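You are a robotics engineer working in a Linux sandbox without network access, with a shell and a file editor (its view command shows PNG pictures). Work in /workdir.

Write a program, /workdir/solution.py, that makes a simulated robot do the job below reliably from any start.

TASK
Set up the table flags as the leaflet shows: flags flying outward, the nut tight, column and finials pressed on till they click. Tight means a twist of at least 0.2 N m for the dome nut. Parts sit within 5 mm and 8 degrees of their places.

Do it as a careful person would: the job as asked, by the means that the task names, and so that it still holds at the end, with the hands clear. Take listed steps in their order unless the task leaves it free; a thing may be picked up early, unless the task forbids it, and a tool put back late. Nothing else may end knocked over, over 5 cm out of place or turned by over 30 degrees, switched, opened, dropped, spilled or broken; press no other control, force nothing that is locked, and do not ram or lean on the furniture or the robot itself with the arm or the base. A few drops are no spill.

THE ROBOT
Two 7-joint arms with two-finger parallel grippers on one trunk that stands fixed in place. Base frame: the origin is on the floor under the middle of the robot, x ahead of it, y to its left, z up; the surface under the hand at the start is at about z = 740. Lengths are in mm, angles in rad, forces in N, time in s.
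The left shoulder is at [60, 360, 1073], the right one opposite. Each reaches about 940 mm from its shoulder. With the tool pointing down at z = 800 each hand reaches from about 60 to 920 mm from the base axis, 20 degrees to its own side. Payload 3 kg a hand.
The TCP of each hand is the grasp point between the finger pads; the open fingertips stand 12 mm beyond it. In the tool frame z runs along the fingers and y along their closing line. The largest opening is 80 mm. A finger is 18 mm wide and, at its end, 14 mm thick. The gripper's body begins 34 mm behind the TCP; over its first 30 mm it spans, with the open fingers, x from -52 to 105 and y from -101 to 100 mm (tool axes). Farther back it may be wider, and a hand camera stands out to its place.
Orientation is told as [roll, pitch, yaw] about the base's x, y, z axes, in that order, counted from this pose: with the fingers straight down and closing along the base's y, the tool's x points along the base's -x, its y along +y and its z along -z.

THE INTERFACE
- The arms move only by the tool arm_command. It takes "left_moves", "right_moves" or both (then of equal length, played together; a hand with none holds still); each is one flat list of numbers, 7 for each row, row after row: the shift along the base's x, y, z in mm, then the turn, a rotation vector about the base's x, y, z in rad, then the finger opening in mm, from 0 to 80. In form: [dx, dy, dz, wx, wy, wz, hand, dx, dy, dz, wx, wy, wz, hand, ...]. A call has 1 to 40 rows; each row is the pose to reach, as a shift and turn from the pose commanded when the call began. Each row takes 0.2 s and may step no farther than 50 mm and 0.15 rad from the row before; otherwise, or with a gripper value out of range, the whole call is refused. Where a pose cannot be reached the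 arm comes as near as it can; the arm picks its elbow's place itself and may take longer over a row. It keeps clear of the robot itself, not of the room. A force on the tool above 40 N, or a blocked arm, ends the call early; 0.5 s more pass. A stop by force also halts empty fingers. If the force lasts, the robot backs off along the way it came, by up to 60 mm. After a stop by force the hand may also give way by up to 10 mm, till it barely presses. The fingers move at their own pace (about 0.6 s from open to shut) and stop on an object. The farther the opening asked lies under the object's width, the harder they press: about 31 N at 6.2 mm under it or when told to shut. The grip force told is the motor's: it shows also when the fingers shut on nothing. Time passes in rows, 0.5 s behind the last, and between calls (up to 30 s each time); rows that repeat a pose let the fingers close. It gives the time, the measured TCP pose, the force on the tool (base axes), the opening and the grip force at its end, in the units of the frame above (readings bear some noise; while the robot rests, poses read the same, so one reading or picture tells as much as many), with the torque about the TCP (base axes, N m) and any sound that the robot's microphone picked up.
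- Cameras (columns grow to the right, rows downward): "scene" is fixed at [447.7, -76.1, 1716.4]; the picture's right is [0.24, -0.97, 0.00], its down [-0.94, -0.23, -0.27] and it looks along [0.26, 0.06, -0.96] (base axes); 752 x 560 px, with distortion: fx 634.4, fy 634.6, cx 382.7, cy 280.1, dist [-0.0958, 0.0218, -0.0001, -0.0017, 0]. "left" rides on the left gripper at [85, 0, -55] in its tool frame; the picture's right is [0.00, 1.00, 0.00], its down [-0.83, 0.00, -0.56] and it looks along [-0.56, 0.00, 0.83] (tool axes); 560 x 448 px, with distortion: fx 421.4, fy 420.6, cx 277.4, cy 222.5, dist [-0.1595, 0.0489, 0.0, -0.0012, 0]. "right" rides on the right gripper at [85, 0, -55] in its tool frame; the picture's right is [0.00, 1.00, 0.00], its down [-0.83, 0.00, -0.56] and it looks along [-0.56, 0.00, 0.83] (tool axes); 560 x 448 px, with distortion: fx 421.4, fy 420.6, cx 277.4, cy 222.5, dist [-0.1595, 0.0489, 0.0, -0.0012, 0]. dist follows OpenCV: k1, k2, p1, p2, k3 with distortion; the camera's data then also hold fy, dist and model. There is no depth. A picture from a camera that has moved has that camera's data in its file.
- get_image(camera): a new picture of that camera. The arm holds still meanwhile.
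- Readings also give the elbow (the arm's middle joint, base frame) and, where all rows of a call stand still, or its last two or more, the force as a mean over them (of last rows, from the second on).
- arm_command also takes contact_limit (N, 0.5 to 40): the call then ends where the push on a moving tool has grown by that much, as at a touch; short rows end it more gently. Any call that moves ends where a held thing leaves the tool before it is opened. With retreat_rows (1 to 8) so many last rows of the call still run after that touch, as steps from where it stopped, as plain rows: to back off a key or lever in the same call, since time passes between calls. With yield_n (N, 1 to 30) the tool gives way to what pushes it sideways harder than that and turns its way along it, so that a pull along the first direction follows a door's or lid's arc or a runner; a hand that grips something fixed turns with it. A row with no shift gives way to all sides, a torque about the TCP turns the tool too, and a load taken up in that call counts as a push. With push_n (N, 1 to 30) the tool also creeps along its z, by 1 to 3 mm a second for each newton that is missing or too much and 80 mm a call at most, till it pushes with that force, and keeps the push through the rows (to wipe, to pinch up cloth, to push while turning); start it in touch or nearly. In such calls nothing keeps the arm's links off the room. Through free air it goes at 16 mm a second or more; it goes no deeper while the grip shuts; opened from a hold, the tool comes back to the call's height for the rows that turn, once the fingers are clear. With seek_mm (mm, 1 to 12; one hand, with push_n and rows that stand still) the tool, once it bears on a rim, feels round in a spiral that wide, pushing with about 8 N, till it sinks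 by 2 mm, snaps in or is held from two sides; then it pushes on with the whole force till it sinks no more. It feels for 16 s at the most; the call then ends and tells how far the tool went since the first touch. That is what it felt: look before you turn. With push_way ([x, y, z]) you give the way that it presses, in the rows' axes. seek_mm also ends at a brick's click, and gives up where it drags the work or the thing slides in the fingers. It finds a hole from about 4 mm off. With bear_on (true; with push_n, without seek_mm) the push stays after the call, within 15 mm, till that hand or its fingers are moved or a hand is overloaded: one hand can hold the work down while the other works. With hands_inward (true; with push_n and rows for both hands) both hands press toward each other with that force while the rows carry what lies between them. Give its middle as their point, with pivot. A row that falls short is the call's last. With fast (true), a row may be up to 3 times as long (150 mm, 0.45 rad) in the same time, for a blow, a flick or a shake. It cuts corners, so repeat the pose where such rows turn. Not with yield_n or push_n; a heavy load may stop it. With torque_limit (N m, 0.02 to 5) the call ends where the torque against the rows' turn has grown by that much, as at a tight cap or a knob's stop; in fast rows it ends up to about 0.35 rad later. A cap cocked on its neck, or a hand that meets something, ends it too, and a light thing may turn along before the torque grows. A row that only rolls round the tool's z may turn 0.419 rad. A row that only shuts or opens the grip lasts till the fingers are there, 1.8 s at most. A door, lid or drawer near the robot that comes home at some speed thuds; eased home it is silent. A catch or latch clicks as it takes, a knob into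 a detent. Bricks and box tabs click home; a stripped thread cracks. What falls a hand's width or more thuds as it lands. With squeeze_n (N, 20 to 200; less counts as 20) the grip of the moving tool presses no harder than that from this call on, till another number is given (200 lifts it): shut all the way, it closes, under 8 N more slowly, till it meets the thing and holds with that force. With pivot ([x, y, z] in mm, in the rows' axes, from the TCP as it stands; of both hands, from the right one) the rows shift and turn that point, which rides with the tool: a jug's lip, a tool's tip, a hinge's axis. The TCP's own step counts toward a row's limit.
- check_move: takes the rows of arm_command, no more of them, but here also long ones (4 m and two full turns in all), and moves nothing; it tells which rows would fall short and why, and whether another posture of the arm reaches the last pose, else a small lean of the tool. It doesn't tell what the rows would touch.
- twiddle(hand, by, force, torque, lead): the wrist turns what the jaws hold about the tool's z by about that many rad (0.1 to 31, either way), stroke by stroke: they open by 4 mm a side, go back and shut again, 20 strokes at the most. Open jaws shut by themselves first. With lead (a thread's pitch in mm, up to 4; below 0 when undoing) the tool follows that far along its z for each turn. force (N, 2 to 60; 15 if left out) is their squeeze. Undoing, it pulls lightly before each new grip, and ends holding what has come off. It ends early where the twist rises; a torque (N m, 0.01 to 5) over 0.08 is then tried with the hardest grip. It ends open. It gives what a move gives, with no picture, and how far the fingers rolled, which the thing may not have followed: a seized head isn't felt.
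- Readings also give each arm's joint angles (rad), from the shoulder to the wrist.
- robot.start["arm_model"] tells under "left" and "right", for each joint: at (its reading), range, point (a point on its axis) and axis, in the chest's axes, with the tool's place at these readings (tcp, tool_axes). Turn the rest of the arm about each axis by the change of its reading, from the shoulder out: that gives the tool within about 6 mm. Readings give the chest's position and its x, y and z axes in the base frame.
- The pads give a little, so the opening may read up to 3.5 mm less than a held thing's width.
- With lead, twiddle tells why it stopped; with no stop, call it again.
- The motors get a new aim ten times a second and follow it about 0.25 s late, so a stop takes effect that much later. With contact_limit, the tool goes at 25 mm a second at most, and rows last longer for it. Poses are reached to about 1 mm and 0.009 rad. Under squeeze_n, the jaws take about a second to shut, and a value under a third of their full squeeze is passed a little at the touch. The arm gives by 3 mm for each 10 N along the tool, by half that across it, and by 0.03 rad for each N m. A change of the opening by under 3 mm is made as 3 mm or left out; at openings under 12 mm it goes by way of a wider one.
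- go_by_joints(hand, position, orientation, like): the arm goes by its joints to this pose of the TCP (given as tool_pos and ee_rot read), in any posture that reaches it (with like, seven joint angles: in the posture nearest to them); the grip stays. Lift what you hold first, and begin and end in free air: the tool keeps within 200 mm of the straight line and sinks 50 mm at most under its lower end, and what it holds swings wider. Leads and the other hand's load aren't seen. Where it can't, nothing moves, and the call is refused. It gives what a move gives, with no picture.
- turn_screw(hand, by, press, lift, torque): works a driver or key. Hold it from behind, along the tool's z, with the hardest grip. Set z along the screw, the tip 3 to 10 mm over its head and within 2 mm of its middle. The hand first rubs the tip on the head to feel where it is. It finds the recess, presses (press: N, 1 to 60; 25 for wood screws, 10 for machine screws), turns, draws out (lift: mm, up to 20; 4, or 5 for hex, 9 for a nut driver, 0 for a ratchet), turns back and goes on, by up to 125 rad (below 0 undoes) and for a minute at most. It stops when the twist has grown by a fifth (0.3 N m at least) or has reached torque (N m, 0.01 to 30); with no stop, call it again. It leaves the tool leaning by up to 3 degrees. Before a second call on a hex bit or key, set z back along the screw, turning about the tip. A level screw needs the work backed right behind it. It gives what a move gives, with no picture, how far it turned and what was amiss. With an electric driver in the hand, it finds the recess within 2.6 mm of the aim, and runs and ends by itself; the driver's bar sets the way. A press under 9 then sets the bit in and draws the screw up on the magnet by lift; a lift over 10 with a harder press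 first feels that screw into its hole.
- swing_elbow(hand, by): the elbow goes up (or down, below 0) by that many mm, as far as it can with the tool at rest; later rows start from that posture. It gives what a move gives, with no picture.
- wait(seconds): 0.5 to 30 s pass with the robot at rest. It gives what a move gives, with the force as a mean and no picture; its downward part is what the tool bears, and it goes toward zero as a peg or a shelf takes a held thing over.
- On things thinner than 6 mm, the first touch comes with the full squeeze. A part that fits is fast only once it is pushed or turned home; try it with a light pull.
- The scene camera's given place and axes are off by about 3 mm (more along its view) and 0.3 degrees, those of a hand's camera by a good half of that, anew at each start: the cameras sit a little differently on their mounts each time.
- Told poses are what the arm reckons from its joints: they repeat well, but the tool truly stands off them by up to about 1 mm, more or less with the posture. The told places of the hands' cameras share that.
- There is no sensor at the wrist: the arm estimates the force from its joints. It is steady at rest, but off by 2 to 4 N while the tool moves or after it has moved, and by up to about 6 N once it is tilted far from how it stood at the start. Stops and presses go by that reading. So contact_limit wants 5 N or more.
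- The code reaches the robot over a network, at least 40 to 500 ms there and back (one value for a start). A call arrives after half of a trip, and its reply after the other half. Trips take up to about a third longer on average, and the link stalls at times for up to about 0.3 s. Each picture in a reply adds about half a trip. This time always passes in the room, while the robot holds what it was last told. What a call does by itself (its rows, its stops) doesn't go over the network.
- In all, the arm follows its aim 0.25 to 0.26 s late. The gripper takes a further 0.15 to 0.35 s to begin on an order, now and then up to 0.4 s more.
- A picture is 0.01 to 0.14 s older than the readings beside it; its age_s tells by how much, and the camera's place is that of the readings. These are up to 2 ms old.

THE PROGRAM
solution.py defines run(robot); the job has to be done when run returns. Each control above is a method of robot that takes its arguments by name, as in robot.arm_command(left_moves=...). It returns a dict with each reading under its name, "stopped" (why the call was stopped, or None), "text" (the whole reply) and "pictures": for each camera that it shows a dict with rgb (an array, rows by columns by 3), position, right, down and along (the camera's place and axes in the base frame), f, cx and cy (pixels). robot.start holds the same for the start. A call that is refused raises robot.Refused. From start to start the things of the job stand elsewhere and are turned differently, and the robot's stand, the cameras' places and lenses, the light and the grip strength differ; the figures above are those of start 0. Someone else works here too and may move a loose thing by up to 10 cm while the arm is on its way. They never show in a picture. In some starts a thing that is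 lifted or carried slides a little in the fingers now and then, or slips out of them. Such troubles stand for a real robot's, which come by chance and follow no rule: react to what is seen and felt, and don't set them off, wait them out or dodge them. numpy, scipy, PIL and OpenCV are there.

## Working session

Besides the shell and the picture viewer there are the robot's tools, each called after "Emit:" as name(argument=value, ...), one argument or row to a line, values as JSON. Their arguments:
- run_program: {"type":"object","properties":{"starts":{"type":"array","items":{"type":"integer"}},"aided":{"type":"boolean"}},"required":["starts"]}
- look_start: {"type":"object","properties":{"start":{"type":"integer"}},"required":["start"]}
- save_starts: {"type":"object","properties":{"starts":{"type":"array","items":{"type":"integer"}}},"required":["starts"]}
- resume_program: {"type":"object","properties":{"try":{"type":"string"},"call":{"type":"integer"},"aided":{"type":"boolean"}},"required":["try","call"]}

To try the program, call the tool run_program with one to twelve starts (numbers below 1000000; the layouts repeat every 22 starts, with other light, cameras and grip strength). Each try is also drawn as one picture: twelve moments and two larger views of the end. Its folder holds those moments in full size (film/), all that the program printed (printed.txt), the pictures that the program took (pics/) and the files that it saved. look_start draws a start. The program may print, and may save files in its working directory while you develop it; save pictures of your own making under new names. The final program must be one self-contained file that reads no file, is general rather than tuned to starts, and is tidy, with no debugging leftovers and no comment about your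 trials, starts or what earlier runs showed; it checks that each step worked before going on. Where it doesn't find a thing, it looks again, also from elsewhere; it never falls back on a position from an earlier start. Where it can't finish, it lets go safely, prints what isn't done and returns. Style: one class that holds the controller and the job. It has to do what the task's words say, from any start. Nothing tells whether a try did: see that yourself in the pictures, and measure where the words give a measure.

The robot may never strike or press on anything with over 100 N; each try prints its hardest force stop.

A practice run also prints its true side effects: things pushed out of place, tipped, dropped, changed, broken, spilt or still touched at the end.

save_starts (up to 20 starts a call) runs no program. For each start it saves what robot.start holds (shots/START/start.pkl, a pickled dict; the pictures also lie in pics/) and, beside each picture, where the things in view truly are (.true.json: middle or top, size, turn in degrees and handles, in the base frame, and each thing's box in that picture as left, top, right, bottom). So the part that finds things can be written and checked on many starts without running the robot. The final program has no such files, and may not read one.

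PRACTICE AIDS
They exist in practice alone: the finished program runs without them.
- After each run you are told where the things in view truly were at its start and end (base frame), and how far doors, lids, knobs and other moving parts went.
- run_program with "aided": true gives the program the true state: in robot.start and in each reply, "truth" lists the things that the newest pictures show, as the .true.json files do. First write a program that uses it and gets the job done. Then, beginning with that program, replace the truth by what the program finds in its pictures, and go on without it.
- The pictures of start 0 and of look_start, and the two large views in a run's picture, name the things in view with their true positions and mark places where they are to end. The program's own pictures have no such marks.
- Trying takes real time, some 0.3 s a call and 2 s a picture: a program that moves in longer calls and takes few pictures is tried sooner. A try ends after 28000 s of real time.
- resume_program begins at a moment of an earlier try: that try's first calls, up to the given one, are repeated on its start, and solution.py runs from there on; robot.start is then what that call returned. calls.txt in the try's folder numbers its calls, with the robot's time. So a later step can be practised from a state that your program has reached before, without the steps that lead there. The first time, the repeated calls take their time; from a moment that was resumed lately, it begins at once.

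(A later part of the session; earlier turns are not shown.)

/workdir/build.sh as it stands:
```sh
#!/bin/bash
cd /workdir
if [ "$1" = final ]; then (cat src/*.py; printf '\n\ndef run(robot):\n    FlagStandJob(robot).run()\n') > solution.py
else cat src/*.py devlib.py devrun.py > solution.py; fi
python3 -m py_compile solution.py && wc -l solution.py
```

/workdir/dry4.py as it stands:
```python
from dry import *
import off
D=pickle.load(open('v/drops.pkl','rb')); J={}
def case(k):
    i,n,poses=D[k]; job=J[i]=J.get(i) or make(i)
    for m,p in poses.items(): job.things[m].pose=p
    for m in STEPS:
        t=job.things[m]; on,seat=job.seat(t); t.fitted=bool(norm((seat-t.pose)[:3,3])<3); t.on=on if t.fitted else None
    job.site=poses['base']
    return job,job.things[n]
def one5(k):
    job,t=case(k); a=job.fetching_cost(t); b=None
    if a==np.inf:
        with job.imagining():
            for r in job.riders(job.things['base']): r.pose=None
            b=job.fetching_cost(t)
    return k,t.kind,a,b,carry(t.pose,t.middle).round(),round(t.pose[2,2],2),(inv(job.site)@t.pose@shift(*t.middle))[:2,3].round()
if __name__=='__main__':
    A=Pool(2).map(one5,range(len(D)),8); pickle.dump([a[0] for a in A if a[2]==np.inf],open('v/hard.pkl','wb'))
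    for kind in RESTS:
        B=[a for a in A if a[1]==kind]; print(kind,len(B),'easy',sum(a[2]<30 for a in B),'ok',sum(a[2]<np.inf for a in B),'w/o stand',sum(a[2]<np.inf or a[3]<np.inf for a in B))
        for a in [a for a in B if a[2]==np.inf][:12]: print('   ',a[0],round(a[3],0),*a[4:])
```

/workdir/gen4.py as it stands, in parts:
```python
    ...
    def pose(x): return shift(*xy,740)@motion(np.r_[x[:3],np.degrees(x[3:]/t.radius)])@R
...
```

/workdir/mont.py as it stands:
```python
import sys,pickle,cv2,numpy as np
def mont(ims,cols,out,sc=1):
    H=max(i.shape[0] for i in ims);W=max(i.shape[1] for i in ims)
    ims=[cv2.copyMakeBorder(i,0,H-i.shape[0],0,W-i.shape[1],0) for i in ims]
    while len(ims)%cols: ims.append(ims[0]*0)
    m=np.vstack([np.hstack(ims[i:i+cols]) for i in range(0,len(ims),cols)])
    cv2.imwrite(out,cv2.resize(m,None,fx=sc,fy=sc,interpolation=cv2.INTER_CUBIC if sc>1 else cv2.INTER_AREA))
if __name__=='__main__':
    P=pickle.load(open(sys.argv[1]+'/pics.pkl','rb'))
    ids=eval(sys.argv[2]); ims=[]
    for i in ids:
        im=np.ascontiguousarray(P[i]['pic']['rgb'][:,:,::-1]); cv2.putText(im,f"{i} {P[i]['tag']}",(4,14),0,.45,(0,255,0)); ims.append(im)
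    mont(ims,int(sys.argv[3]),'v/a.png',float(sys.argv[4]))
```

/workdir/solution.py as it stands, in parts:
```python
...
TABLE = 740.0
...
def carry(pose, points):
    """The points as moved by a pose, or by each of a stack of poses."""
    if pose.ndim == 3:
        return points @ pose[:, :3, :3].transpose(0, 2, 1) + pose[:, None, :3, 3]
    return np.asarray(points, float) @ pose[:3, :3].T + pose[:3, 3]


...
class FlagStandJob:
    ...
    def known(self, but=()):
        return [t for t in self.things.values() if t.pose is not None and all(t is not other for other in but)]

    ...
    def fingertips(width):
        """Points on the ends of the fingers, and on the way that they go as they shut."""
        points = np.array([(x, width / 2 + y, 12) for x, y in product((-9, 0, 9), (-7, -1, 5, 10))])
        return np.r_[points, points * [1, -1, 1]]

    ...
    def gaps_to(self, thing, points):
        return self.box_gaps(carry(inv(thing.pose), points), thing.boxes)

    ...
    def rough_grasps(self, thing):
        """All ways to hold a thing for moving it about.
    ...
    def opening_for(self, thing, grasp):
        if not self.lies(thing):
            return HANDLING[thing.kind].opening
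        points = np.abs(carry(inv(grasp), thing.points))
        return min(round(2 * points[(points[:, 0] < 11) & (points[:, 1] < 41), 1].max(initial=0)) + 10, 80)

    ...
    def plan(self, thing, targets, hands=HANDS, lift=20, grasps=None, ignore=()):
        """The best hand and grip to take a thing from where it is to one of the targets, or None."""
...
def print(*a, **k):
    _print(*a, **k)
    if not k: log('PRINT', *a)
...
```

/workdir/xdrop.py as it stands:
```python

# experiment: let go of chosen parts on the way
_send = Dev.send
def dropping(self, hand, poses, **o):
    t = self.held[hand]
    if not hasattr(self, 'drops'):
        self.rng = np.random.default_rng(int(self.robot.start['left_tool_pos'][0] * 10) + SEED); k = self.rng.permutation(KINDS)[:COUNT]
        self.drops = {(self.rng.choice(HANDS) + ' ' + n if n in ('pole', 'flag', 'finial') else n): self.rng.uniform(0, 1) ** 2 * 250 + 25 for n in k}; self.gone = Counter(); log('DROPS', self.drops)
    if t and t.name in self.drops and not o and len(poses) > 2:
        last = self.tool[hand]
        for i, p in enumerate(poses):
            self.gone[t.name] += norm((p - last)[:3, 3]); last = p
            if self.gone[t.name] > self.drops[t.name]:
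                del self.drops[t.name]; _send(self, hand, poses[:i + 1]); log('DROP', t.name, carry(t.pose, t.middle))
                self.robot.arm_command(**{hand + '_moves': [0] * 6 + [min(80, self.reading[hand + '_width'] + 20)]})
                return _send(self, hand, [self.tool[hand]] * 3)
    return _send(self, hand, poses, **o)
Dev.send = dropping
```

```bash
cd /workdir && export OMP_NUM_THREADS=1 OPENBLAS_NUM_THREADS=1 MALLOC_TRIM_THRESHOLD_=1000000000 MALLOC_MMAP_THRESHOLD_=1000000000; head -12 off.py | cut -c1-200; cat > z9.py <<'E'
from dry4 import *
for k in (210,453):
    job,t=case(k); print(k,t.name,carry(t.pose,t.middle),t.pose[:3,2],[(o.name,round(job.gaps_to(o,carry(t.pose,t.points)).min(),1)) for o in job.known([t]) if job.gaps_to(o,carry(t.pose,t.points)).min()<25])
    gg=job.ground_gap; job.ground_gap=lambda p,but=():p[:,2].min()-TABLE
    p=job.plan(t,[t.pose],grasps=job.rough_grasps(t),lift=12); del job.ground_gap
    if p:
        o=job.opening_for(t,p.grasp); tips=carry(p.source@p.grasp,job.fingertips(o)); print(round(p.cost),o,np.array([gg(q[None]) for q in tips]).reshape(2,3,4).min(1))
E
python3 z9.py; ./build.sh final; cp solution.py final_v3.py; tail -5 solution.py
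```

```text
import pickle,glob,time,sys
exec(''.join(open(f).read() for f in sorted(glob.glob('src/*.py')))+open('devlib.py').read())
from mont import mont
np.set_printoptions(precision=2,suppress=True,linewidth=200)
class Fake:
    start={}; Refused=KeyError
    def get_image(s,camera): return {'pictures':{camera:s.p}}
def load(job,q):
    job.robot.p=q['pic']; job.reading=q['state']; return job.photograph(q['cam'])
def overlay(job,view,items,size=400,crop=True,gain=1.5):
    uv=np.concatenate([job.edges_seen(t,p,view,2.5)[1] for t,p in items]); uv=uv[job.lookup(view.open,uv)>0]
    h,w=view.rgb.shape[:2]
210 left finial [691.82  63.83 746.25] [ 0.99  0.11 -0.03] [('base', np.float64(1.2))]
93 23 [[ 1.43  1.43  1.43  1.43]
 [ 1.43 -0.91 -3.06 -4.09]]
453 right finial [ 726.64 -220.6   746.25] [-0.33 -0.94 -0.03] [('right holder', np.float64(0.3))]
105 42 [[ 0.97  1.08  1.2   1.29]
 [-4.58 -4.69 -4.8  -4.9 ]]
2157 solution.py
        print("Not done: " + ", ".join(undone) if undone else "The table flags are set up.")


def run(robot):
    FlagStandJob(robot).run()
```

```bash
cd /workdir && ./build.sh final && cmp solution.py final_v3.py && python3 -c "import solution; print('ok')"
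```

```text
2157 solution.py
ok
```

Emit:
run_program(
  starts=[231,232,233,234,235,236,237,238,239,240,241,247],
)

```text
start 231: the program ran to its end; ended at 1366 s after 556 calls; force stops 0; side effects: none; picture: runs/053_start231/film.png
truly, at the start (base frame, mm): flag stand base middle [738.0, 18.0, 756.0], turned -90.0 degrees; two socket yoke middle [575.0, 101.0, 760.0], turned 92.0 degrees; flag pole middle [736.0, 233.0, 847.0], turned -77.0 degrees; blue flag middle [671.0, 272.0, 789.0], turned 103.0 degrees; flag pole middle [814.0, -127.0, 847.0], turned -90.0 degrees; red flag middle [760.0, -174.0, 789.0], turned -90.0 degrees; welcome sign middle [627.0, 257.0, 770.0], turned -77.0 degrees; square column middle [555.0, 199.0, 773.0], turned -69.0 degrees; dome nut middle [646.0, 94.0, 750.0], turned -90.0 degrees; spear finial middle [576.0, -78.0, 755.0], turned 176.0 degrees; spear finial middle [823.0, 86.0, 755.0], turned 102.0 degrees; flag holder middle [677.0, 268.0, 763.0], turned -77.0 degrees; flag holder middle [765.0, -170.0, 763.0], turned -90.0 degrees; grooved post middle [775.0, 581.0, 834.0], turned -90.0 degrees; thumb nut middle [655.0, 580.0, 748.0], turned 180.0 degrees; grooved post middle [775.0, 646.0, 834.0], turned -90.0 degrees
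truly, at the end (base frame, mm): flag stand base middle [730.0, 49.0, 756.0], turned -93.0 degrees; two socket yoke middle [742.0, 48.0, 824.0], turned 87.0 degrees; flag pole middle [746.0, 113.0, 902.0], turned -73.0 degrees; blue flag middle [750.0, 176.0, 930.0], turned 86.0 degrees; flag pole middle [739.0, -18.0, 902.0], turned -109.0 degrees; red flag middle [735.0, -80.0, 930.0], turned -93.0 degrees; welcome sign middle [696.0, 51.0, 776.0], turned -93.0 degrees; square column middle [742.0, 48.0, 791.0], turned -3.0 degrees; dome nut middle [742.0, 48.0, 825.0], turned 169.0 degrees; spear finial middle [738.0, -39.0, 998.0], turned -116.0 degrees; spear finial middle [748.0, 135.0, 998.0], turned -136.0 degrees
the left finial slipped out of the fingers
the hand touched something on its way to the left finial
the left finial does not rest as it was put
The table flags are set up.

start 232: the program ran to its end; ended at 1128 s after 493 calls; force stops 0; side effects: none; picture: runs/053_start232/film.png
truly, at the start (base frame, mm): flag stand base middle [767.0, -35.0, 756.0], turned 30.0 degrees; two socket yoke middle [592.0, -105.0, 760.0], turned 160.0 degrees; flag pole middle [802.0, 128.0, 847.0], turned -99.0 degrees; blue flag middle [757.0, 189.0, 789.0], turned 81.0 degrees; flag pole middle [802.0, -226.0, 847.0], turned -73.0 degrees; red flag middle [764.0, -288.0, 789.0], turned -73.0 degrees; welcome sign middle [710.0, 192.0, 770.0], turned -99.0 degrees; square column middle [615.0, 111.0, 773.0], turned -152.0 degrees; dome nut middle [833.0, -155.0, 750.0], turned 101.0 degrees; spear finial middle [643.0, 15.0, 755.0], turned 178.0 degrees; spear finial middle [655.0, -186.0, 755.0], turned 15.0 degrees; flag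 holder middle [761.0, 183.0, 763.0], turned -99.0 degrees; grooved post middle [775.0, 481.0, 834.0], turned -90.0 degrees; thumb nut middle [655.0, 480.0, 748.0], turned 180.0 degrees; grooved post middle [775.0, 546.0, 834.0], turned -90.0 degrees; flag holder middle [767.0, -282.0, 763.0], turned -73.0 degrees
truly, at the end (base frame, mm): flag stand base middle [710.0, -91.0, 756.0], turned -76.0 degrees; two socket yoke middle [722.0, -88.0, 824.0], turned -76.0 degrees; flag pole middle [706.0, -24.0, 902.0], turned -77.0 degrees; blue flag middle [690.0, 36.0, 930.0], turned 105.0 degrees; flag pole middle [738.0, -151.0, 902.0], turned -76.0 degrees; red flag middle [752.0, -212.0, 930.0], turned -78.0 degrees; welcome sign middle [677.0, -99.0, 776.0], turned -76.0 degrees; square column middle [721.0, -88.0, 791.0], turned -166.0 degrees; dome nut middle [721.0, -88.0, 825.0], turned 98.0 degrees; spear finial middle [700.0, -3.0, 998.0], turned -104.0 degrees; spear finial middle [743.0, -172.0, 998.0], turned -56.0 degrees
the base is not where it was
the nut slipped out of the fingers
The table flags are set up.

start 233: the program ran to its end; ended at 877 s after 429 calls; force stops 0; side effects: none; picture: runs/053_start233/film.png
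truly, at the start (base frame, mm): flag stand base middle [746.0, 42.0, 756.0], turned 112.0 degrees; two socket yoke middle [566.0, 126.0, 760.0], turned -66.0 degrees; flag pole middle [794.0, 216.0, 847.0], turned -100.0 degrees; blue flag middle [749.0, 276.0, 789.0], turned 80.0 degrees; flag pole middle [816.0, -124.0, 847.0], turned -90.0 degrees; red flag middle [762.0, -171.0, 789.0], turned -90.0 degrees; welcome sign middle [702.0, 279.0, 770.0], turned -100.0 degrees; square column middle [604.0, 333.0, 773.0], turned -26.0 degrees; dome nut middle [862.0, 135.0, 750.0], turned -55.0 degrees; spear finial middle [639.0, 239.0, 755.0], turned -85.0 degrees; spear finial middle [618.0, -274.0, 755.0], turned -174.0 degrees; flag holder middle [753.0, 271.0, 763.0], turned -100.0 degrees; flag holder middle [767.0, -167.0, 763.0], turned -90.0 degrees; grooved post middle [775.0, 581.0, 834.0], turned -90.0 degrees
truly, at the end (base frame, mm): flag stand base middle [690.0, 52.0, 756.0], turned -106.0 degrees; two socket yoke middle [701.0, 48.0, 824.0], turned -106.0 degrees; flag pole middle [720.0, 111.0, 902.0], turned -107.0 degrees; blue flag middle [738.0, 171.0, 930.0], turned 73.0 degrees; flag pole middle [683.0, -15.0, 902.0], turned -105.0 degrees; red flag middle [667.0, -75.0, 930.0], turned -105.0 degrees; welcome sign middle [657.0, 60.0, 776.0], turned -106.0 degrees; square column middle [701.0, 49.0, 791.0], turned -105.0 degrees; dome nut middle [701.0, 49.0, 825.0], turned 22.0 degrees; spear finial middle [726.0, 132.0, 998.0], turned -29.0 degrees; spear finial middle [677.0, -36.0, 998.0], turned -130.0 degrees
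The table flags are set up.

start 234: the program ran to its end; ended at 983 s after 448 calls; force stops 0; side effects: none; picture: runs/053_start234/film.png
truly, at the start (base frame, mm): flag stand base middle [738.0, -10.0, 756.0], turned -90.0 degrees; two socket yoke middle [589.0, 23.0, 760.0], turned -80.0 degrees; flag pole middle [812.0, 155.0, 847.0], turned -111.0 degrees; blue flag middle [780.0, 224.0, 789.0], turned 69.0 degrees; flag pole middle [794.0, -195.0, 847.0], turned -94.0 degrees; red flag middle [736.0, -238.0, 789.0], turned -94.0 degrees; welcome sign middle [734.0, 236.0, 770.0], turned -111.0 degrees; square column middle [884.0, 10.0, 773.0], turned -92.0 degrees; dome nut middle [596.0, -274.0, 750.0], turned -102.0 degrees; spear finial middle [666.0, 90.0, 755.0], turned -90.0 degrees; spear finial middle [819.0, 23.0, 755.0], turned -14.0 degrees; flag holder middle [742.0, -234.0, 763.0], turned -94.0 degrees
truly, at the end (base frame, mm): flag stand base middle [712.0, -27.0, 756.0], turned -90.0 degrees; two socket yoke middle [724.0, -26.0, 824.0], turned -90.0 degrees; flag pole middle [723.0, 39.0, 902.0], turned -90.0 degrees; blue flag middle [724.0, 102.0, 930.0], turned 89.0 degrees; flag pole middle [724.0, -92.0, 902.0], turned -90.0 degrees; red flag middle [726.0, -154.0, 930.0], turned -88.0 degrees; welcome sign middle [677.0, -26.0, 776.0], turned -90.0 degrees; square column middle [724.0, -27.0, 791.0], turned -179.0 degrees; dome nut middle [724.0, -27.0, 825.0], turned -52.0 degrees; spear finial middle [723.0, 61.0, 998.0], turned -146.0 degrees; spear finial middle [724.0, -114.0, 998.0], turned 80.0 degrees
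The table flags are set up.

start 235: the program ran to its end; ended at 966 s after 438 calls; force stops 0; side effects: none; picture: runs/053_start235/film.png
truly, at the start (base frame, mm): flag stand base middle [741.0, -51.0, 756.0], turned -97.0 degrees; two socket yoke middle [555.0, 164.0, 760.0], turned 85.0 degrees; flag pole middle [765.0, 164.0, 847.0], turned -62.0 degrees; blue flag middle [693.0, 185.0, 789.0], turned 118.0 degrees; flag pole middle [691.0, -239.0, 847.0], turned -81.0 degrees; red flag middle [644.0, -295.0, 789.0], turned -81.0 degrees; welcome sign middle [654.0, 159.0, 770.0], turned -62.0 degrees; square column middle [800.0, -180.0, 773.0], turned -15.0 degrees; dome nut middle [598.0, -175.0, 750.0], turned -85.0 degrees; spear finial middle [568.0, -108.0, 755.0], turned 67.0 degrees; spear finial middle [591.0, -28.0, 755.0], turned 4.0 degrees; flag holder middle [700.0, 183.0, 763.0], turned -62.0 degrees; grooved post middle [775.0, 481.0, 834.0], turned -90.0 degrees; peg holder middle [775.0, 515.0, 760.0], turned -90.0 degrees
truly, at the end (base frame, mm): flag stand base middle [691.0, -93.0, 756.0], turned -90.0 degrees; two socket yoke middle [703.0, -93.0, 824.0], turned 89.0 degrees; flag pole middle [704.0, -28.0, 902.0], turned -75.0 degrees; blue flag middle [705.0, 35.0, 930.0], turned 89.0 degrees; flag pole middle [702.0, -159.0, 902.0], turned -75.0 degrees; red flag middle [702.0, -221.0, 930.0], turned -90.0 degrees; welcome sign middle [657.0, -92.0, 776.0], turned -90.0 degrees; square column middle [703.0, -93.0, 791.0], turned -90.0 degrees; dome nut middle [703.0, -93.0, 825.0], turned -35.0 degrees; spear finial middle [702.0, -180.0, 999.0], turned 113.0 degrees; spear finial middle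 [705.0, -6.0, 998.0], turned -24.0 degrees; flag holder middle [649.0, -289.0, 763.0], turned -81.0 degrees
the nut is not where it was
The table flags are set up.

start 236: the program ran to its end; ended at 1027 s after 425 calls; force stops 0; side effects: none; picture: runs/053_start236/film.png
truly, at the start (base frame, mm): flag stand base middle [765.0, 42.0, 756.0], turned -26.0 degrees; two socket yoke middle [601.0, 162.0, 760.0], turned 103.0 degrees; flag pole middle [832.0, 230.0, 847.0], turned -72.0 degrees; blue flag middle [764.0, 262.0, 789.0], turned 108.0 degrees; flag pole middle [774.0, -120.0, 847.0], turned -85.0 degrees; red flag middle [724.0, -172.0, 789.0], turned -85.0 degrees; welcome sign middle [721.0, 243.0, 770.0], turned -72.0 degrees; square column middle [546.0, 110.0, 773.0], turned 75.0 degrees; dome nut middle [559.0, -270.0, 750.0], turned -89.0 degrees; spear finial middle [742.0, 387.0, 755.0], turned -32.0 degrees; spear finial middle [863.0, -143.0, 755.0], turned -46.0 degrees; flag holder middle [729.0, -167.0, 763.0], turned -85.0 degrees; flag holder middle [770.0, 259.0, 763.0], turned -72.0 degrees; thumb nut middle [655.0, 580.0, 748.0], turned 180.0 degrees
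truly, at the end (base frame, mm): flag stand base middle [691.0, 5.0, 756.0], turned -91.0 degrees; two socket yoke middle [703.0, 5.0, 824.0], turned 89.0 degrees; flag pole middle [704.0, 70.0, 902.0], turned -60.0 degrees; blue flag middle [707.0, 133.0, 930.0], turned 87.0 degrees; flag pole middle [702.0, -61.0, 902.0], turned -74.0 degrees; red flag middle [702.0, -123.0, 930.0], turned -90.0 degrees; welcome sign middle [657.0, 6.0, 776.0], turned -91.0 degrees; square column middle [703.0, 5.0, 791.0], turned -1.0 degrees; dome nut middle [703.0, 5.0, 825.0], turned -25.0 degrees; spear finial middle [704.0, 92.0, 998.0], turned -177.0 degrees; spear finial middle [702.0, -83.0, 998.0], turned 166.0 degrees
The table flags are set up.

start 237: the program ran to its end; ended at 1875 s after 572 calls; force stops 0; side effects: flag pole1 on the floor; picture: runs/053_start237/film.png
truly, at the start (base frame, mm): flag stand base middle [735.0, -72.0, 756.0], turned 166.0 degrees; two socket yoke middle [551.0, 94.0, 760.0], turned -65.0 degrees; flag pole middle [814.0, 133.0, 847.0], turned -75.0 degrees; blue flag middle [748.0, 169.0, 789.0], turned 105.0 degrees; flag pole middle [836.0, -276.0, 847.0], turned -108.0 degrees; red flag middle [770.0, -304.0, 789.0], turned -108.0 degrees; welcome sign middle [704.0, 152.0, 770.0], turned -75.0 degrees; square column middle [762.0, 46.0, 773.0], turned -151.0 degrees; dome nut middle [555.0, -272.0, 750.0], turned -9.0 degrees; spear finial middle [841.0, 32.0, 755.0], turned 28.0 degrees; spear finial middle [578.0, -178.0, 755.0], turned 46.0 degrees; flag holder middle [754.0, 166.0, 763.0], turned -75.0 degrees; flag holder middle [776.0, -301.0, 763.0], turned -108.0 degrees; grooved post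 middle [775.0, 481.0, 834.0], turned -90.0 degrees; thumb nut middle [655.0, 480.0, 748.0], turned 180.0 degrees; grooved post middle [775.0, 546.0, 834.0], turned -90.0 degrees
truly, at the end (base frame, mm): flag stand base middle [689.0, -67.0, 756.0], turned -105.0 degrees; two socket yoke middle [701.0, -70.0, 824.0], turned -105.0 degrees; flag pole middle [718.0, -7.0, 902.0], turned -59.0 degrees; blue flag middle [748.0, 169.0, 789.0], turned 105.0 degrees; flag pole middle [443.0, 180.0, 7.0], turned 9.0 degrees; red flag middle [770.0, -304.0, 789.0], turned -108.0 degrees; welcome sign middle [704.0, 152.0, 770.0], turned -75.0 degrees; square column middle [701.0, -70.0, 791.0], turned 165.0 degrees; dome nut middle [701.0, -70.0, 825.0], turned 41.0 degrees; spear finial middle [600.0, 120.0, 755.0], turned -134.0 degrees; spear finial middle [578.0, -178.0, 755.0], turned 46.0 degrees
the right pole hangs by its end
the right pole slipped out of the fingers
the right pole slipped out of the fingers
the right pole is not to be seen
the right pole is not to be seen
the right pole is not to be seen
the right pole is not where it was
the right pole is not where it was
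the right pole is not to be seen
the right pole is not to be seen
Not done: the right pole is not fitted, the left flag is not fitted, the right flag is not fitted, the left finial is not fitted, the right finial is not fitted, the sign is not fitted

start 238: the program ran to its end; ended at 1008 s after 455 calls; force stops 0; side effects: none; picture: runs/053_start238/film.png
truly, at the start (base frame, mm): flag stand base middle [730.0, 26.0, 756.0], turned -99.0 degrees; two socket yoke middle [592.0, 186.0, 760.0], turned 122.0 degrees; flag pole middle [806.0, 204.0, 847.0], turned -76.0 degrees; blue flag middle [740.0, 241.0, 789.0], turned 104.0 degrees; flag pole middle [763.0, -136.0, 847.0], turned -83.0 degrees; red flag middle [715.0, -189.0, 789.0], turned -83.0 degrees; welcome sign middle [696.0, 225.0, 770.0], turned -76.0 degrees; square column middle [597.0, -241.0, 773.0], turned -116.0 degrees; dome nut middle [583.0, 88.0, 750.0], turned -145.0 degrees; spear finial middle [885.0, 31.0, 755.0], turned 134.0 degrees; spear finial middle [640.0, 73.0, 755.0], turned -20.0 degrees; flag holder middle [719.0, -184.0, 763.0], turned -83.0 degrees
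truly, at the end (base frame, mm): flag stand base middle [711.0, 7.0, 756.0], turned -105.0 degrees; two socket yoke middle [722.0, 3.0, 824.0], turned 75.0 degrees; flag pole middle [739.0, 67.0, 902.0], turned -58.0 degrees; blue flag middle [756.0, 127.0, 930.0], turned 74.0 degrees; flag pole middle [705.0, -60.0, 902.0], turned -75.0 degrees; red flag middle [688.0, -120.0, 930.0], turned -106.0 degrees; welcome sign middle [678.0, 15.0, 776.0], turned -105.0 degrees; square column middle [722.0, 3.0, 791.0], turned -105.0 degrees; dome nut middle [722.0, 3.0, 825.0], turned 113.0 degrees; spear finial middle [700.0, -81.0, 998.0], turned 137.0 degrees; spear finial middle [745.0, 88.0, 998.0], turned -64.0 degrees
The table flags are set up.

start 239: the program ran to its end; ended at 879 s after 412 calls; force stops 0; side effects: none; picture: runs/053_start239/film.png
truly, at the start (base frame, mm): flag stand base middle [776.0, -6.0, 756.0], turned 132.0 degrees; two socket yoke middle [576.0, -118.0, 760.0], turned -156.0 degrees; flag pole middle [778.0, 150.0, 847.0], turned -107.0 degrees; blue flag middle [742.0, 216.0, 789.0], turned 73.0 degrees; flag pole middle [797.0, -203.0, 847.0], turned -104.0 degrees; red flag middle [732.0, -235.0, 789.0], turned -104.0 degrees; welcome sign middle [696.0, 225.0, 770.0], turned -107.0 degrees; square column middle [561.0, 277.0, 773.0], turned -103.0 degrees; dome nut middle [577.0, 94.0, 750.0], turned 109.0 degrees; spear finial middle [631.0, 209.0, 755.0], turned 112.0 degrees; spear finial middle [599.0, 4.0, 755.0], turned -126.0 degrees; flag holder middle [738.0, -232.0, 763.0], turned -104.0 degrees; flag holder middle [745.0, 210.0, 763.0], turned -107.0 degrees; grooved post middle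 [775.0, 531.0, 834.0], turned -90.0 degrees
truly, at the end (base frame, mm): flag stand base middle [710.0, -29.0, 756.0], turned -91.0 degrees; two socket yoke middle [722.0, -29.0, 824.0], turned -91.0 degrees; flag pole middle [723.0, 36.0, 902.0], turned -121.0 degrees; blue flag middle [725.0, 99.0, 930.0], turned 89.0 degrees; flag pole middle [721.0, -95.0, 902.0], turned -108.0 degrees; red flag middle [719.0, -157.0, 930.0], turned -92.0 degrees; welcome sign middle [676.0, -29.0, 776.0], turned -91.0 degrees; square column middle [722.0, -29.0, 791.0], turned -91.0 degrees; dome nut middle [722.0, -29.0, 825.0], turned 143.0 degrees; spear finial middle [724.0, 58.0, 998.0], turned 175.0 degrees; spear finial middle [721.0, -117.0, 998.0], turned -78.0 degrees
The table flags are set up.

start 240: the program ran to its end; ended at 984 s after 445 calls; force stops 0; side effects: none; picture: runs/053_start240/film.png
truly, at the start (base frame, mm): flag stand base middle [723.0, -62.0, 756.0], turned 141.0 degrees; two socket yoke middle [560.0, 122.0, 760.0], turned -142.0 degrees; flag pole middle [759.0, 130.0, 847.0], turned -97.0 degrees; blue flag middle [712.0, 188.0, 789.0], turned 83.0 degrees; flag pole middle [856.0, -212.0, 847.0], turned -71.0 degrees; red flag middle [820.0, -275.0, 789.0], turned -71.0 degrees; welcome sign middle [664.0, 189.0, 770.0], turned -97.0 degrees; square column middle [591.0, -277.0, 773.0], turned 68.0 degrees; dome nut middle [545.0, -214.0, 750.0], turned 106.0 degrees; spear finial middle [897.0, -60.0, 755.0], turned 12.0 degrees; spear finial middle [553.0, 24.0, 755.0], turned 53.0 degrees; flag holder middle [716.0, 183.0, 763.0], turned -97.0 degrees; flag holder middle [823.0, -269.0, 763.0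], turned -71.0 degrees
truly, at the end (base frame, mm): flag stand base middle [690.0, -63.0, 756.0], turned -76.0 degrees; two socket yoke middle [701.0, -60.0, 824.0], turned -76.0 degrees; flag pole middle [685.0, 3.0, 902.0], turned -106.0 degrees; blue flag middle [670.0, 64.0, 930.0], turned 104.0 degrees; flag pole middle [717.0, -124.0, 902.0], turned -92.0 degrees; red flag middle [733.0, -184.0, 930.0], turned -76.0 degrees; welcome sign middle [656.0, -71.0, 776.0], turned -76.0 degrees; square column middle [701.0, -60.0, 791.0], turned 104.0 degrees; dome nut middle [701.0, -60.0, 825.0], turned 171.0 degrees; spear finial middle [723.0, -145.0, 998.0], turned -109.0 degrees; spear finial middle [680.0, 25.0, 998.0], turned 44.0 degrees
the base is not where it was
The table flags are set up.

start 241: the program ran to its end; ended at 2068 s after 734 calls; force stops 0; side effects: none; picture: runs/053_start241/film.png
truly, at the start (base frame, mm): flag stand base middle [706.0, 55.0, 756.0], turned -91.0 degrees; two socket yoke middle [833.0, 133.0, 760.0], turned -60.0 degrees; flag pole middle [678.0, 209.0, 847.0], turned -117.0 degrees; blue flag middle [653.0, 280.0, 789.0], turned 63.0 degrees; flag pole middle [697.0, -149.0, 847.0], turned -99.0 degrees; red flag middle [636.0, -187.0, 789.0], turned -99.0 degrees; welcome sign middle [609.0, 297.0, 770.0], turned -117.0 degrees; square column middle [544.0, -29.0, 773.0], turned 99.0 degrees; dome nut middle [852.0, 20.0, 750.0], turned 118.0 degrees; spear finial middle [535.0, 98.0, 755.0], turned 161.0 degrees; spear finial middle [530.0, -104.0, 755.0], turned 26.0 degrees; flag holder middle [641.0, -183.0, 763.0], turned -99.0 degrees; flag holder middle [655.0, 273.0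, 763.0], turned -117.0 degrees
truly, at the end (base frame, mm): flag stand base middle [750.0, 23.0, 756.0], turned -91.0 degrees; two socket yoke middle [763.0, 23.0, 824.0], turned -92.0 degrees; flag pole middle [765.0, 88.0, 902.0], turned -121.0 degrees; blue flag middle [766.0, 151.0, 930.0], turned 89.0 degrees; flag pole middle [761.0, -43.0, 902.0], turned -92.0 degrees; red flag middle [760.0, -106.0, 930.0], turned -91.0 degrees; welcome sign middle [717.0, 25.0, 776.0], turned -92.0 degrees; square column middle [762.0, 23.0, 791.0], turned 89.0 degrees; dome nut middle [762.0, 23.0, 825.0], turned 152.0 degrees; spear finial middle [766.0, 110.0, 998.0], turned 121.0 degrees; spear finial middle [760.0, -65.0, 998.0], turned 39.0 degrees; flag holder middle [655.0, 273.0, 763.0], turned -117.0 degrees
the nut is not where it was
the yoke slipped out of the fingers
the yoke slipped out of the fingers
the nut slipped out of the fingers
the sign slipped out of the fingers
the sign slipped out of the fingers
The table flags are set up.

start 247: the program ran to its end; ended at 1772 s after 648 calls; force stops 1, the hardest at 40 N; side effects: none; picture: runs/053_start247/film.png
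truly, at the start (base frame, mm): flag stand base middle [776.0, -31.0, 756.0], turned -180.0 degrees; two socket yoke middle [590.0, 120.0, 760.0], turned 112.0 degrees; flag pole middle [798.0, 145.0, 847.0], turned -87.0 degrees; blue flag middle [741.0, 194.0, 789.0], turned 93.0 degrees; flag pole middle [797.0, -209.0, 847.0], turned -77.0 degrees; red flag middle [755.0, -267.0, 789.0], turned -77.0 degrees; welcome sign middle [694.0, 187.0, 770.0], turned -87.0 degrees; square column middle [893.0, 91.0, 773.0], turned 139.0 degrees; dome nut middle [603.0, -136.0, 750.0], turned 81.0 degrees; spear finial middle [899.0, 148.0, 755.0], turned 69.0 degrees; spear finial middle [541.0, -109.0, 755.0], turned 7.0 degrees; flag holder middle [746.0, 189.0, 763.0], turned -87.0 degrees; grooved post middle [775.0, 481.0, 834.0], turned -90.0 degrees; thumb nut middle [655.0, 480.0, 748.0], turned 180.0 degrees; flag holder middle [759.0, -261.0, 763.0], turned -77.0 degrees; grooved post middle [775.0, 546.0, 834.0], turned -90.0 degrees
truly, at the end (base frame, mm): flag stand base middle [692.0, -55.0, 756.0], turned -75.0 degrees; two socket yoke middle [703.0, -52.0, 824.0], turned 104.0 degrees; flag pole middle [687.0, 12.0, 902.0], turned -76.0 degrees; blue flag middle [672.0, 73.0, 930.0], turned 104.0 degrees; flag pole middle [720.0, -115.0, 902.0], turned -76.0 degrees; red flag middle [735.0, -176.0, 930.0], turned -76.0 degrees; welcome sign middle [659.0, -64.0, 776.0], turned -76.0 degrees; square column middle [703.0, -52.0, 791.0], turned 15.0 degrees; dome nut middle [703.0, -52.0, 825.0], turned 160.0 degrees; spear finial middle [682.0, 33.0, 998.0], turned 54.0 degrees; spear finial middle [725.0, -136.0, 998.0], turned -82.0 degrees
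the column slipped out of the fingers
the base slipped out of the fingers
the column slipped out of the fingers
the nut is not where it was
The table flags are set up.
```

```bash
cd /workdir && ls runs/053_start237/pics/*.png | sed 's/.*\///; s/.png//' | awk -F_ '$1>=220 && $1<=420' | tr '\n' ' '; echo; sed -n 215,370p runs/053_start237/calls.txt | awk '{printf "%s:%d%s ", $1,$2,substr($4,1,2)}'; ls runs/053_start237/film
```

```text
225_left 228_left 234_left 236_left 243_left 245_left 252_left 255_left 264_left 266_left 279_left 285_right 287_right 299_right 301_right 303_right 315_left 317_left 321_left 323_left 332_right 334_right 338_right 340_right 344_right 346_right 348_right 350_right 352_right 354_right 358_right 360_right 374_left 376_left 379_left 381_left 389_right 391_right 395_right 397_right 399_right 404_right 409_left 411_left 415_left 417_left 
215:567ar 216:569ar 217:570ge 218:583ar 219:589ar 220:595ar 221:597ar 222:599ar 223:601ar 224:603ar 225:603ge 226:604ar 227:605ge 228:607ar 229:608ar 230:610ar 231:613ar 232:615ar 233:623ar 234:631ar 235:634ar 236:637ar 237:639ar 238:641ar 239:641ge 240:646ar 241:647go 242:649ar 243:654ar 244:654ge 245:656ar 246:657ge 247:659ar 248:660ar 249:664ar 250:666ar 251:668ar 252:671ar 253:675ar 254:681ar 255:683ar 256:685ar 257:685ge 258:687ar 259:688ge 260:690ar 261:691ge 262:693ar 263:694ar 264:697ar 265:699ar 266:702ar 267:703ar 268:706ar 269:710ar 270:711go 271:713ar 272:715ar 273:716ge 274:719ar 275:719ge 276:725ar 277:731ar 278:731ge 279:734ar 280:734ge 281:740ar 282:745ar 283:746go 284:748go 285:749go 286:750go 287:753ar 288:755ar 289:755ge 290:758ar 291:758ge 292:765ar 293:770ar 294:771ge 295:773ar 296:774ge 297:809ar 298:815ar 299:815ge 300:820ar 301:820ge 302:835ar 303:836ge 304:841ar 305:841ge 306:846ar 307:847ge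 308:852ar 309:852ge 310:854ar 311:857ar 312:857ge 313:859ar 314:860ge 315:862ar 316:864ar 317:867ar 318:874ar 319:881ar 320:888ar 321:893ar 322:894ar 323:897ar 324:902ar 325:903go 326:905ar 327:906ge 328:909ar 329:909ge 330:915ar 331:921ar 332:921ge 333:924ar 334:924ge 335:930ar 336:935ar 337:937go 338:938go 339:939go 340:941ar 341:943ar 342:944ge 343:947ar 344:947ge 345:953ar 346:959ar 347:959ge 348:962ar 349:962ge 350:1001ar 351:1001ge 352:1003ar 353:1011ar 354:1013ar 355:1013ge 356:1040ar 357:1041go 358:1042go 359:1045ar 360:1045ge 361:1048ar 362:1048ge 363:1054ar 364:1060ar 365:1060ge 366:1063ar 367:1063ge 368:1069ar 369:1074ar 370:1076go 00_0s.png
01_42s.png
02_127s.png
03_194s.png
04_275s.png
05_434s.png
06_616s.png
07_954s.png
08_1138s.png
09_1338s.png
10_1670s.png
11_1875s.png
```

View /workdir/runs/053_start237/film.png

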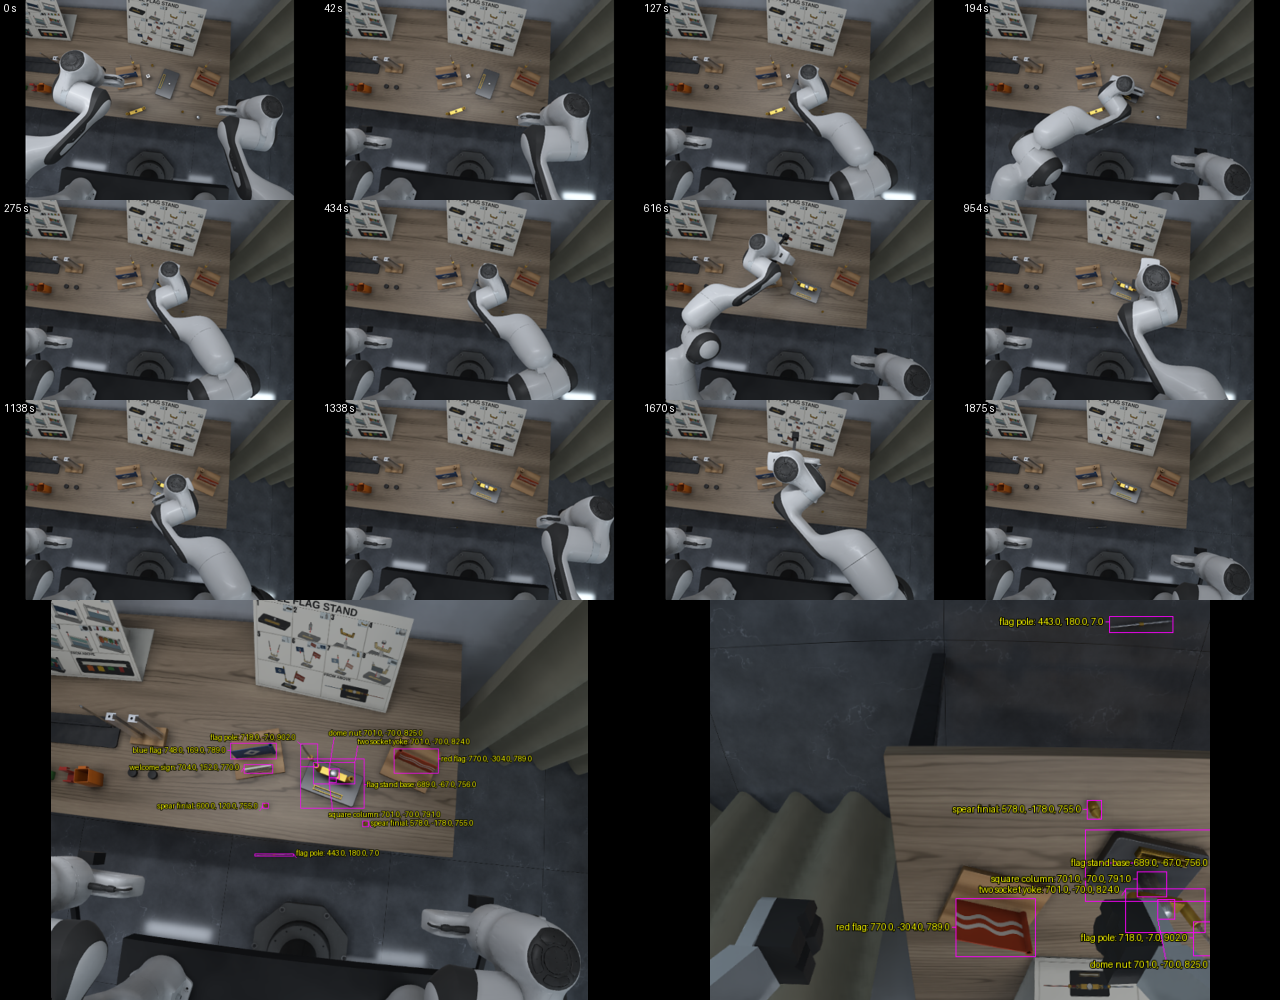

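View /workdir/runs/053_start247/film.png

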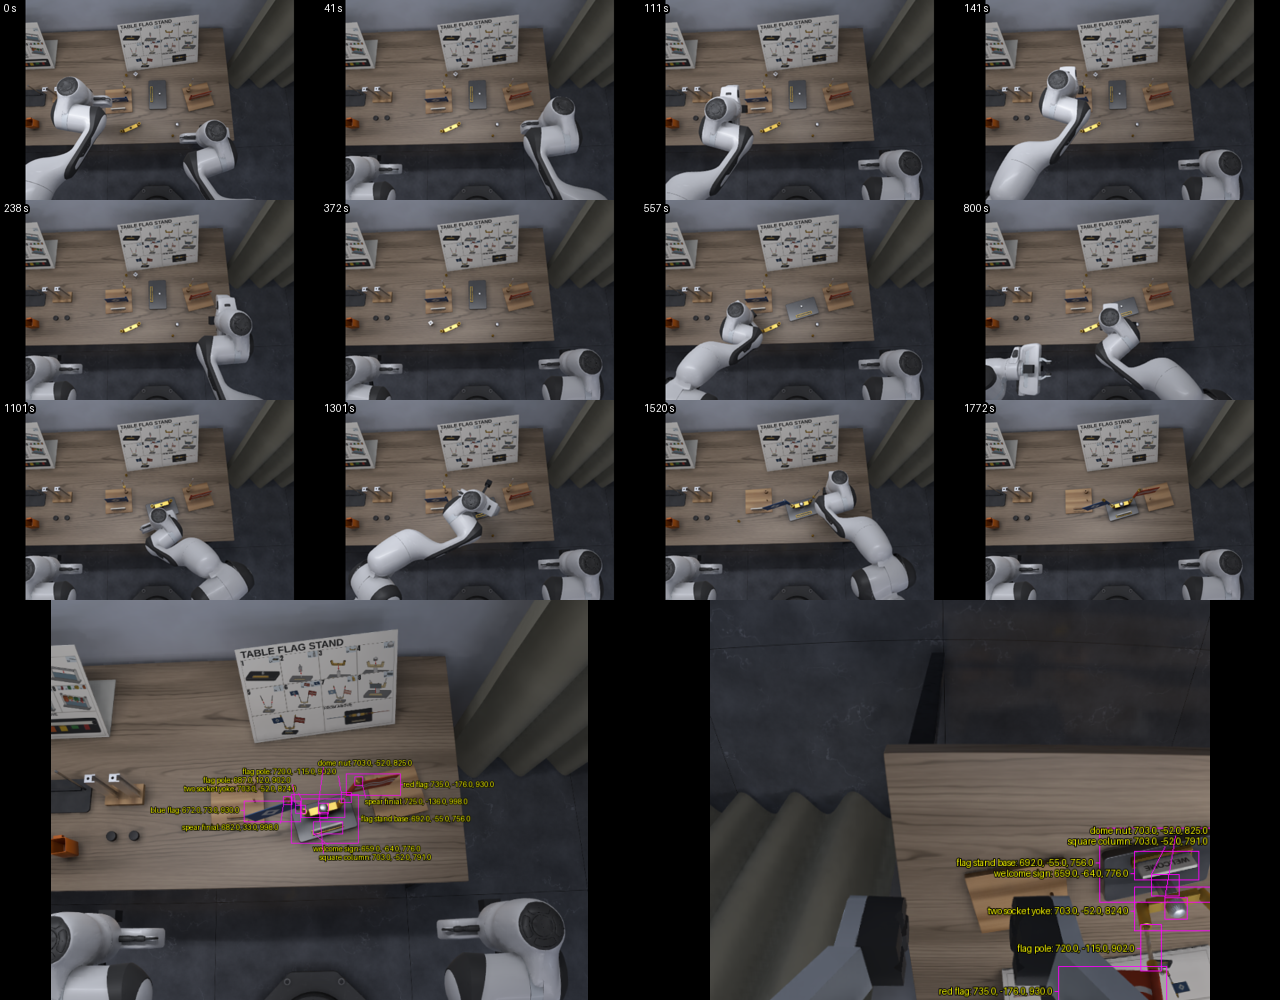

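```bash
cd /workdir && cmp solution.py final_v3.py && python3 - <<'E'
import ast,re
s=open('final_v3.py').read(); t=ast.parse(s)
names=[n.name for n in ast.walk(t) if isinstance(n,ast.FunctionDef)]+[x.id for n in t.body if isinstance(n,ast.Assign) for g in n.targets for x in ast.walk(g) if isinstance(x,ast.Name)]
print('unused',[n for n in names if len(re.findall(r'\b'+n+r'\b',s))<2], 'classes',[n.name for n in t.body if isinstance(n,ast.ClassDef)], re.findall(r'open\(|pickle|truth|imwrite|sleep',s))
E
cp -r src src_v3; ./build.sh && (echo "SEED=11; COUNT=1; KINDS=['column','yoke','pole','flag','finial','sign']"; cat xdrop.py) >> solution.py
```

```text
unused ['__init__'] classes ['FlagStandJob'] []
2238 solution.py
```

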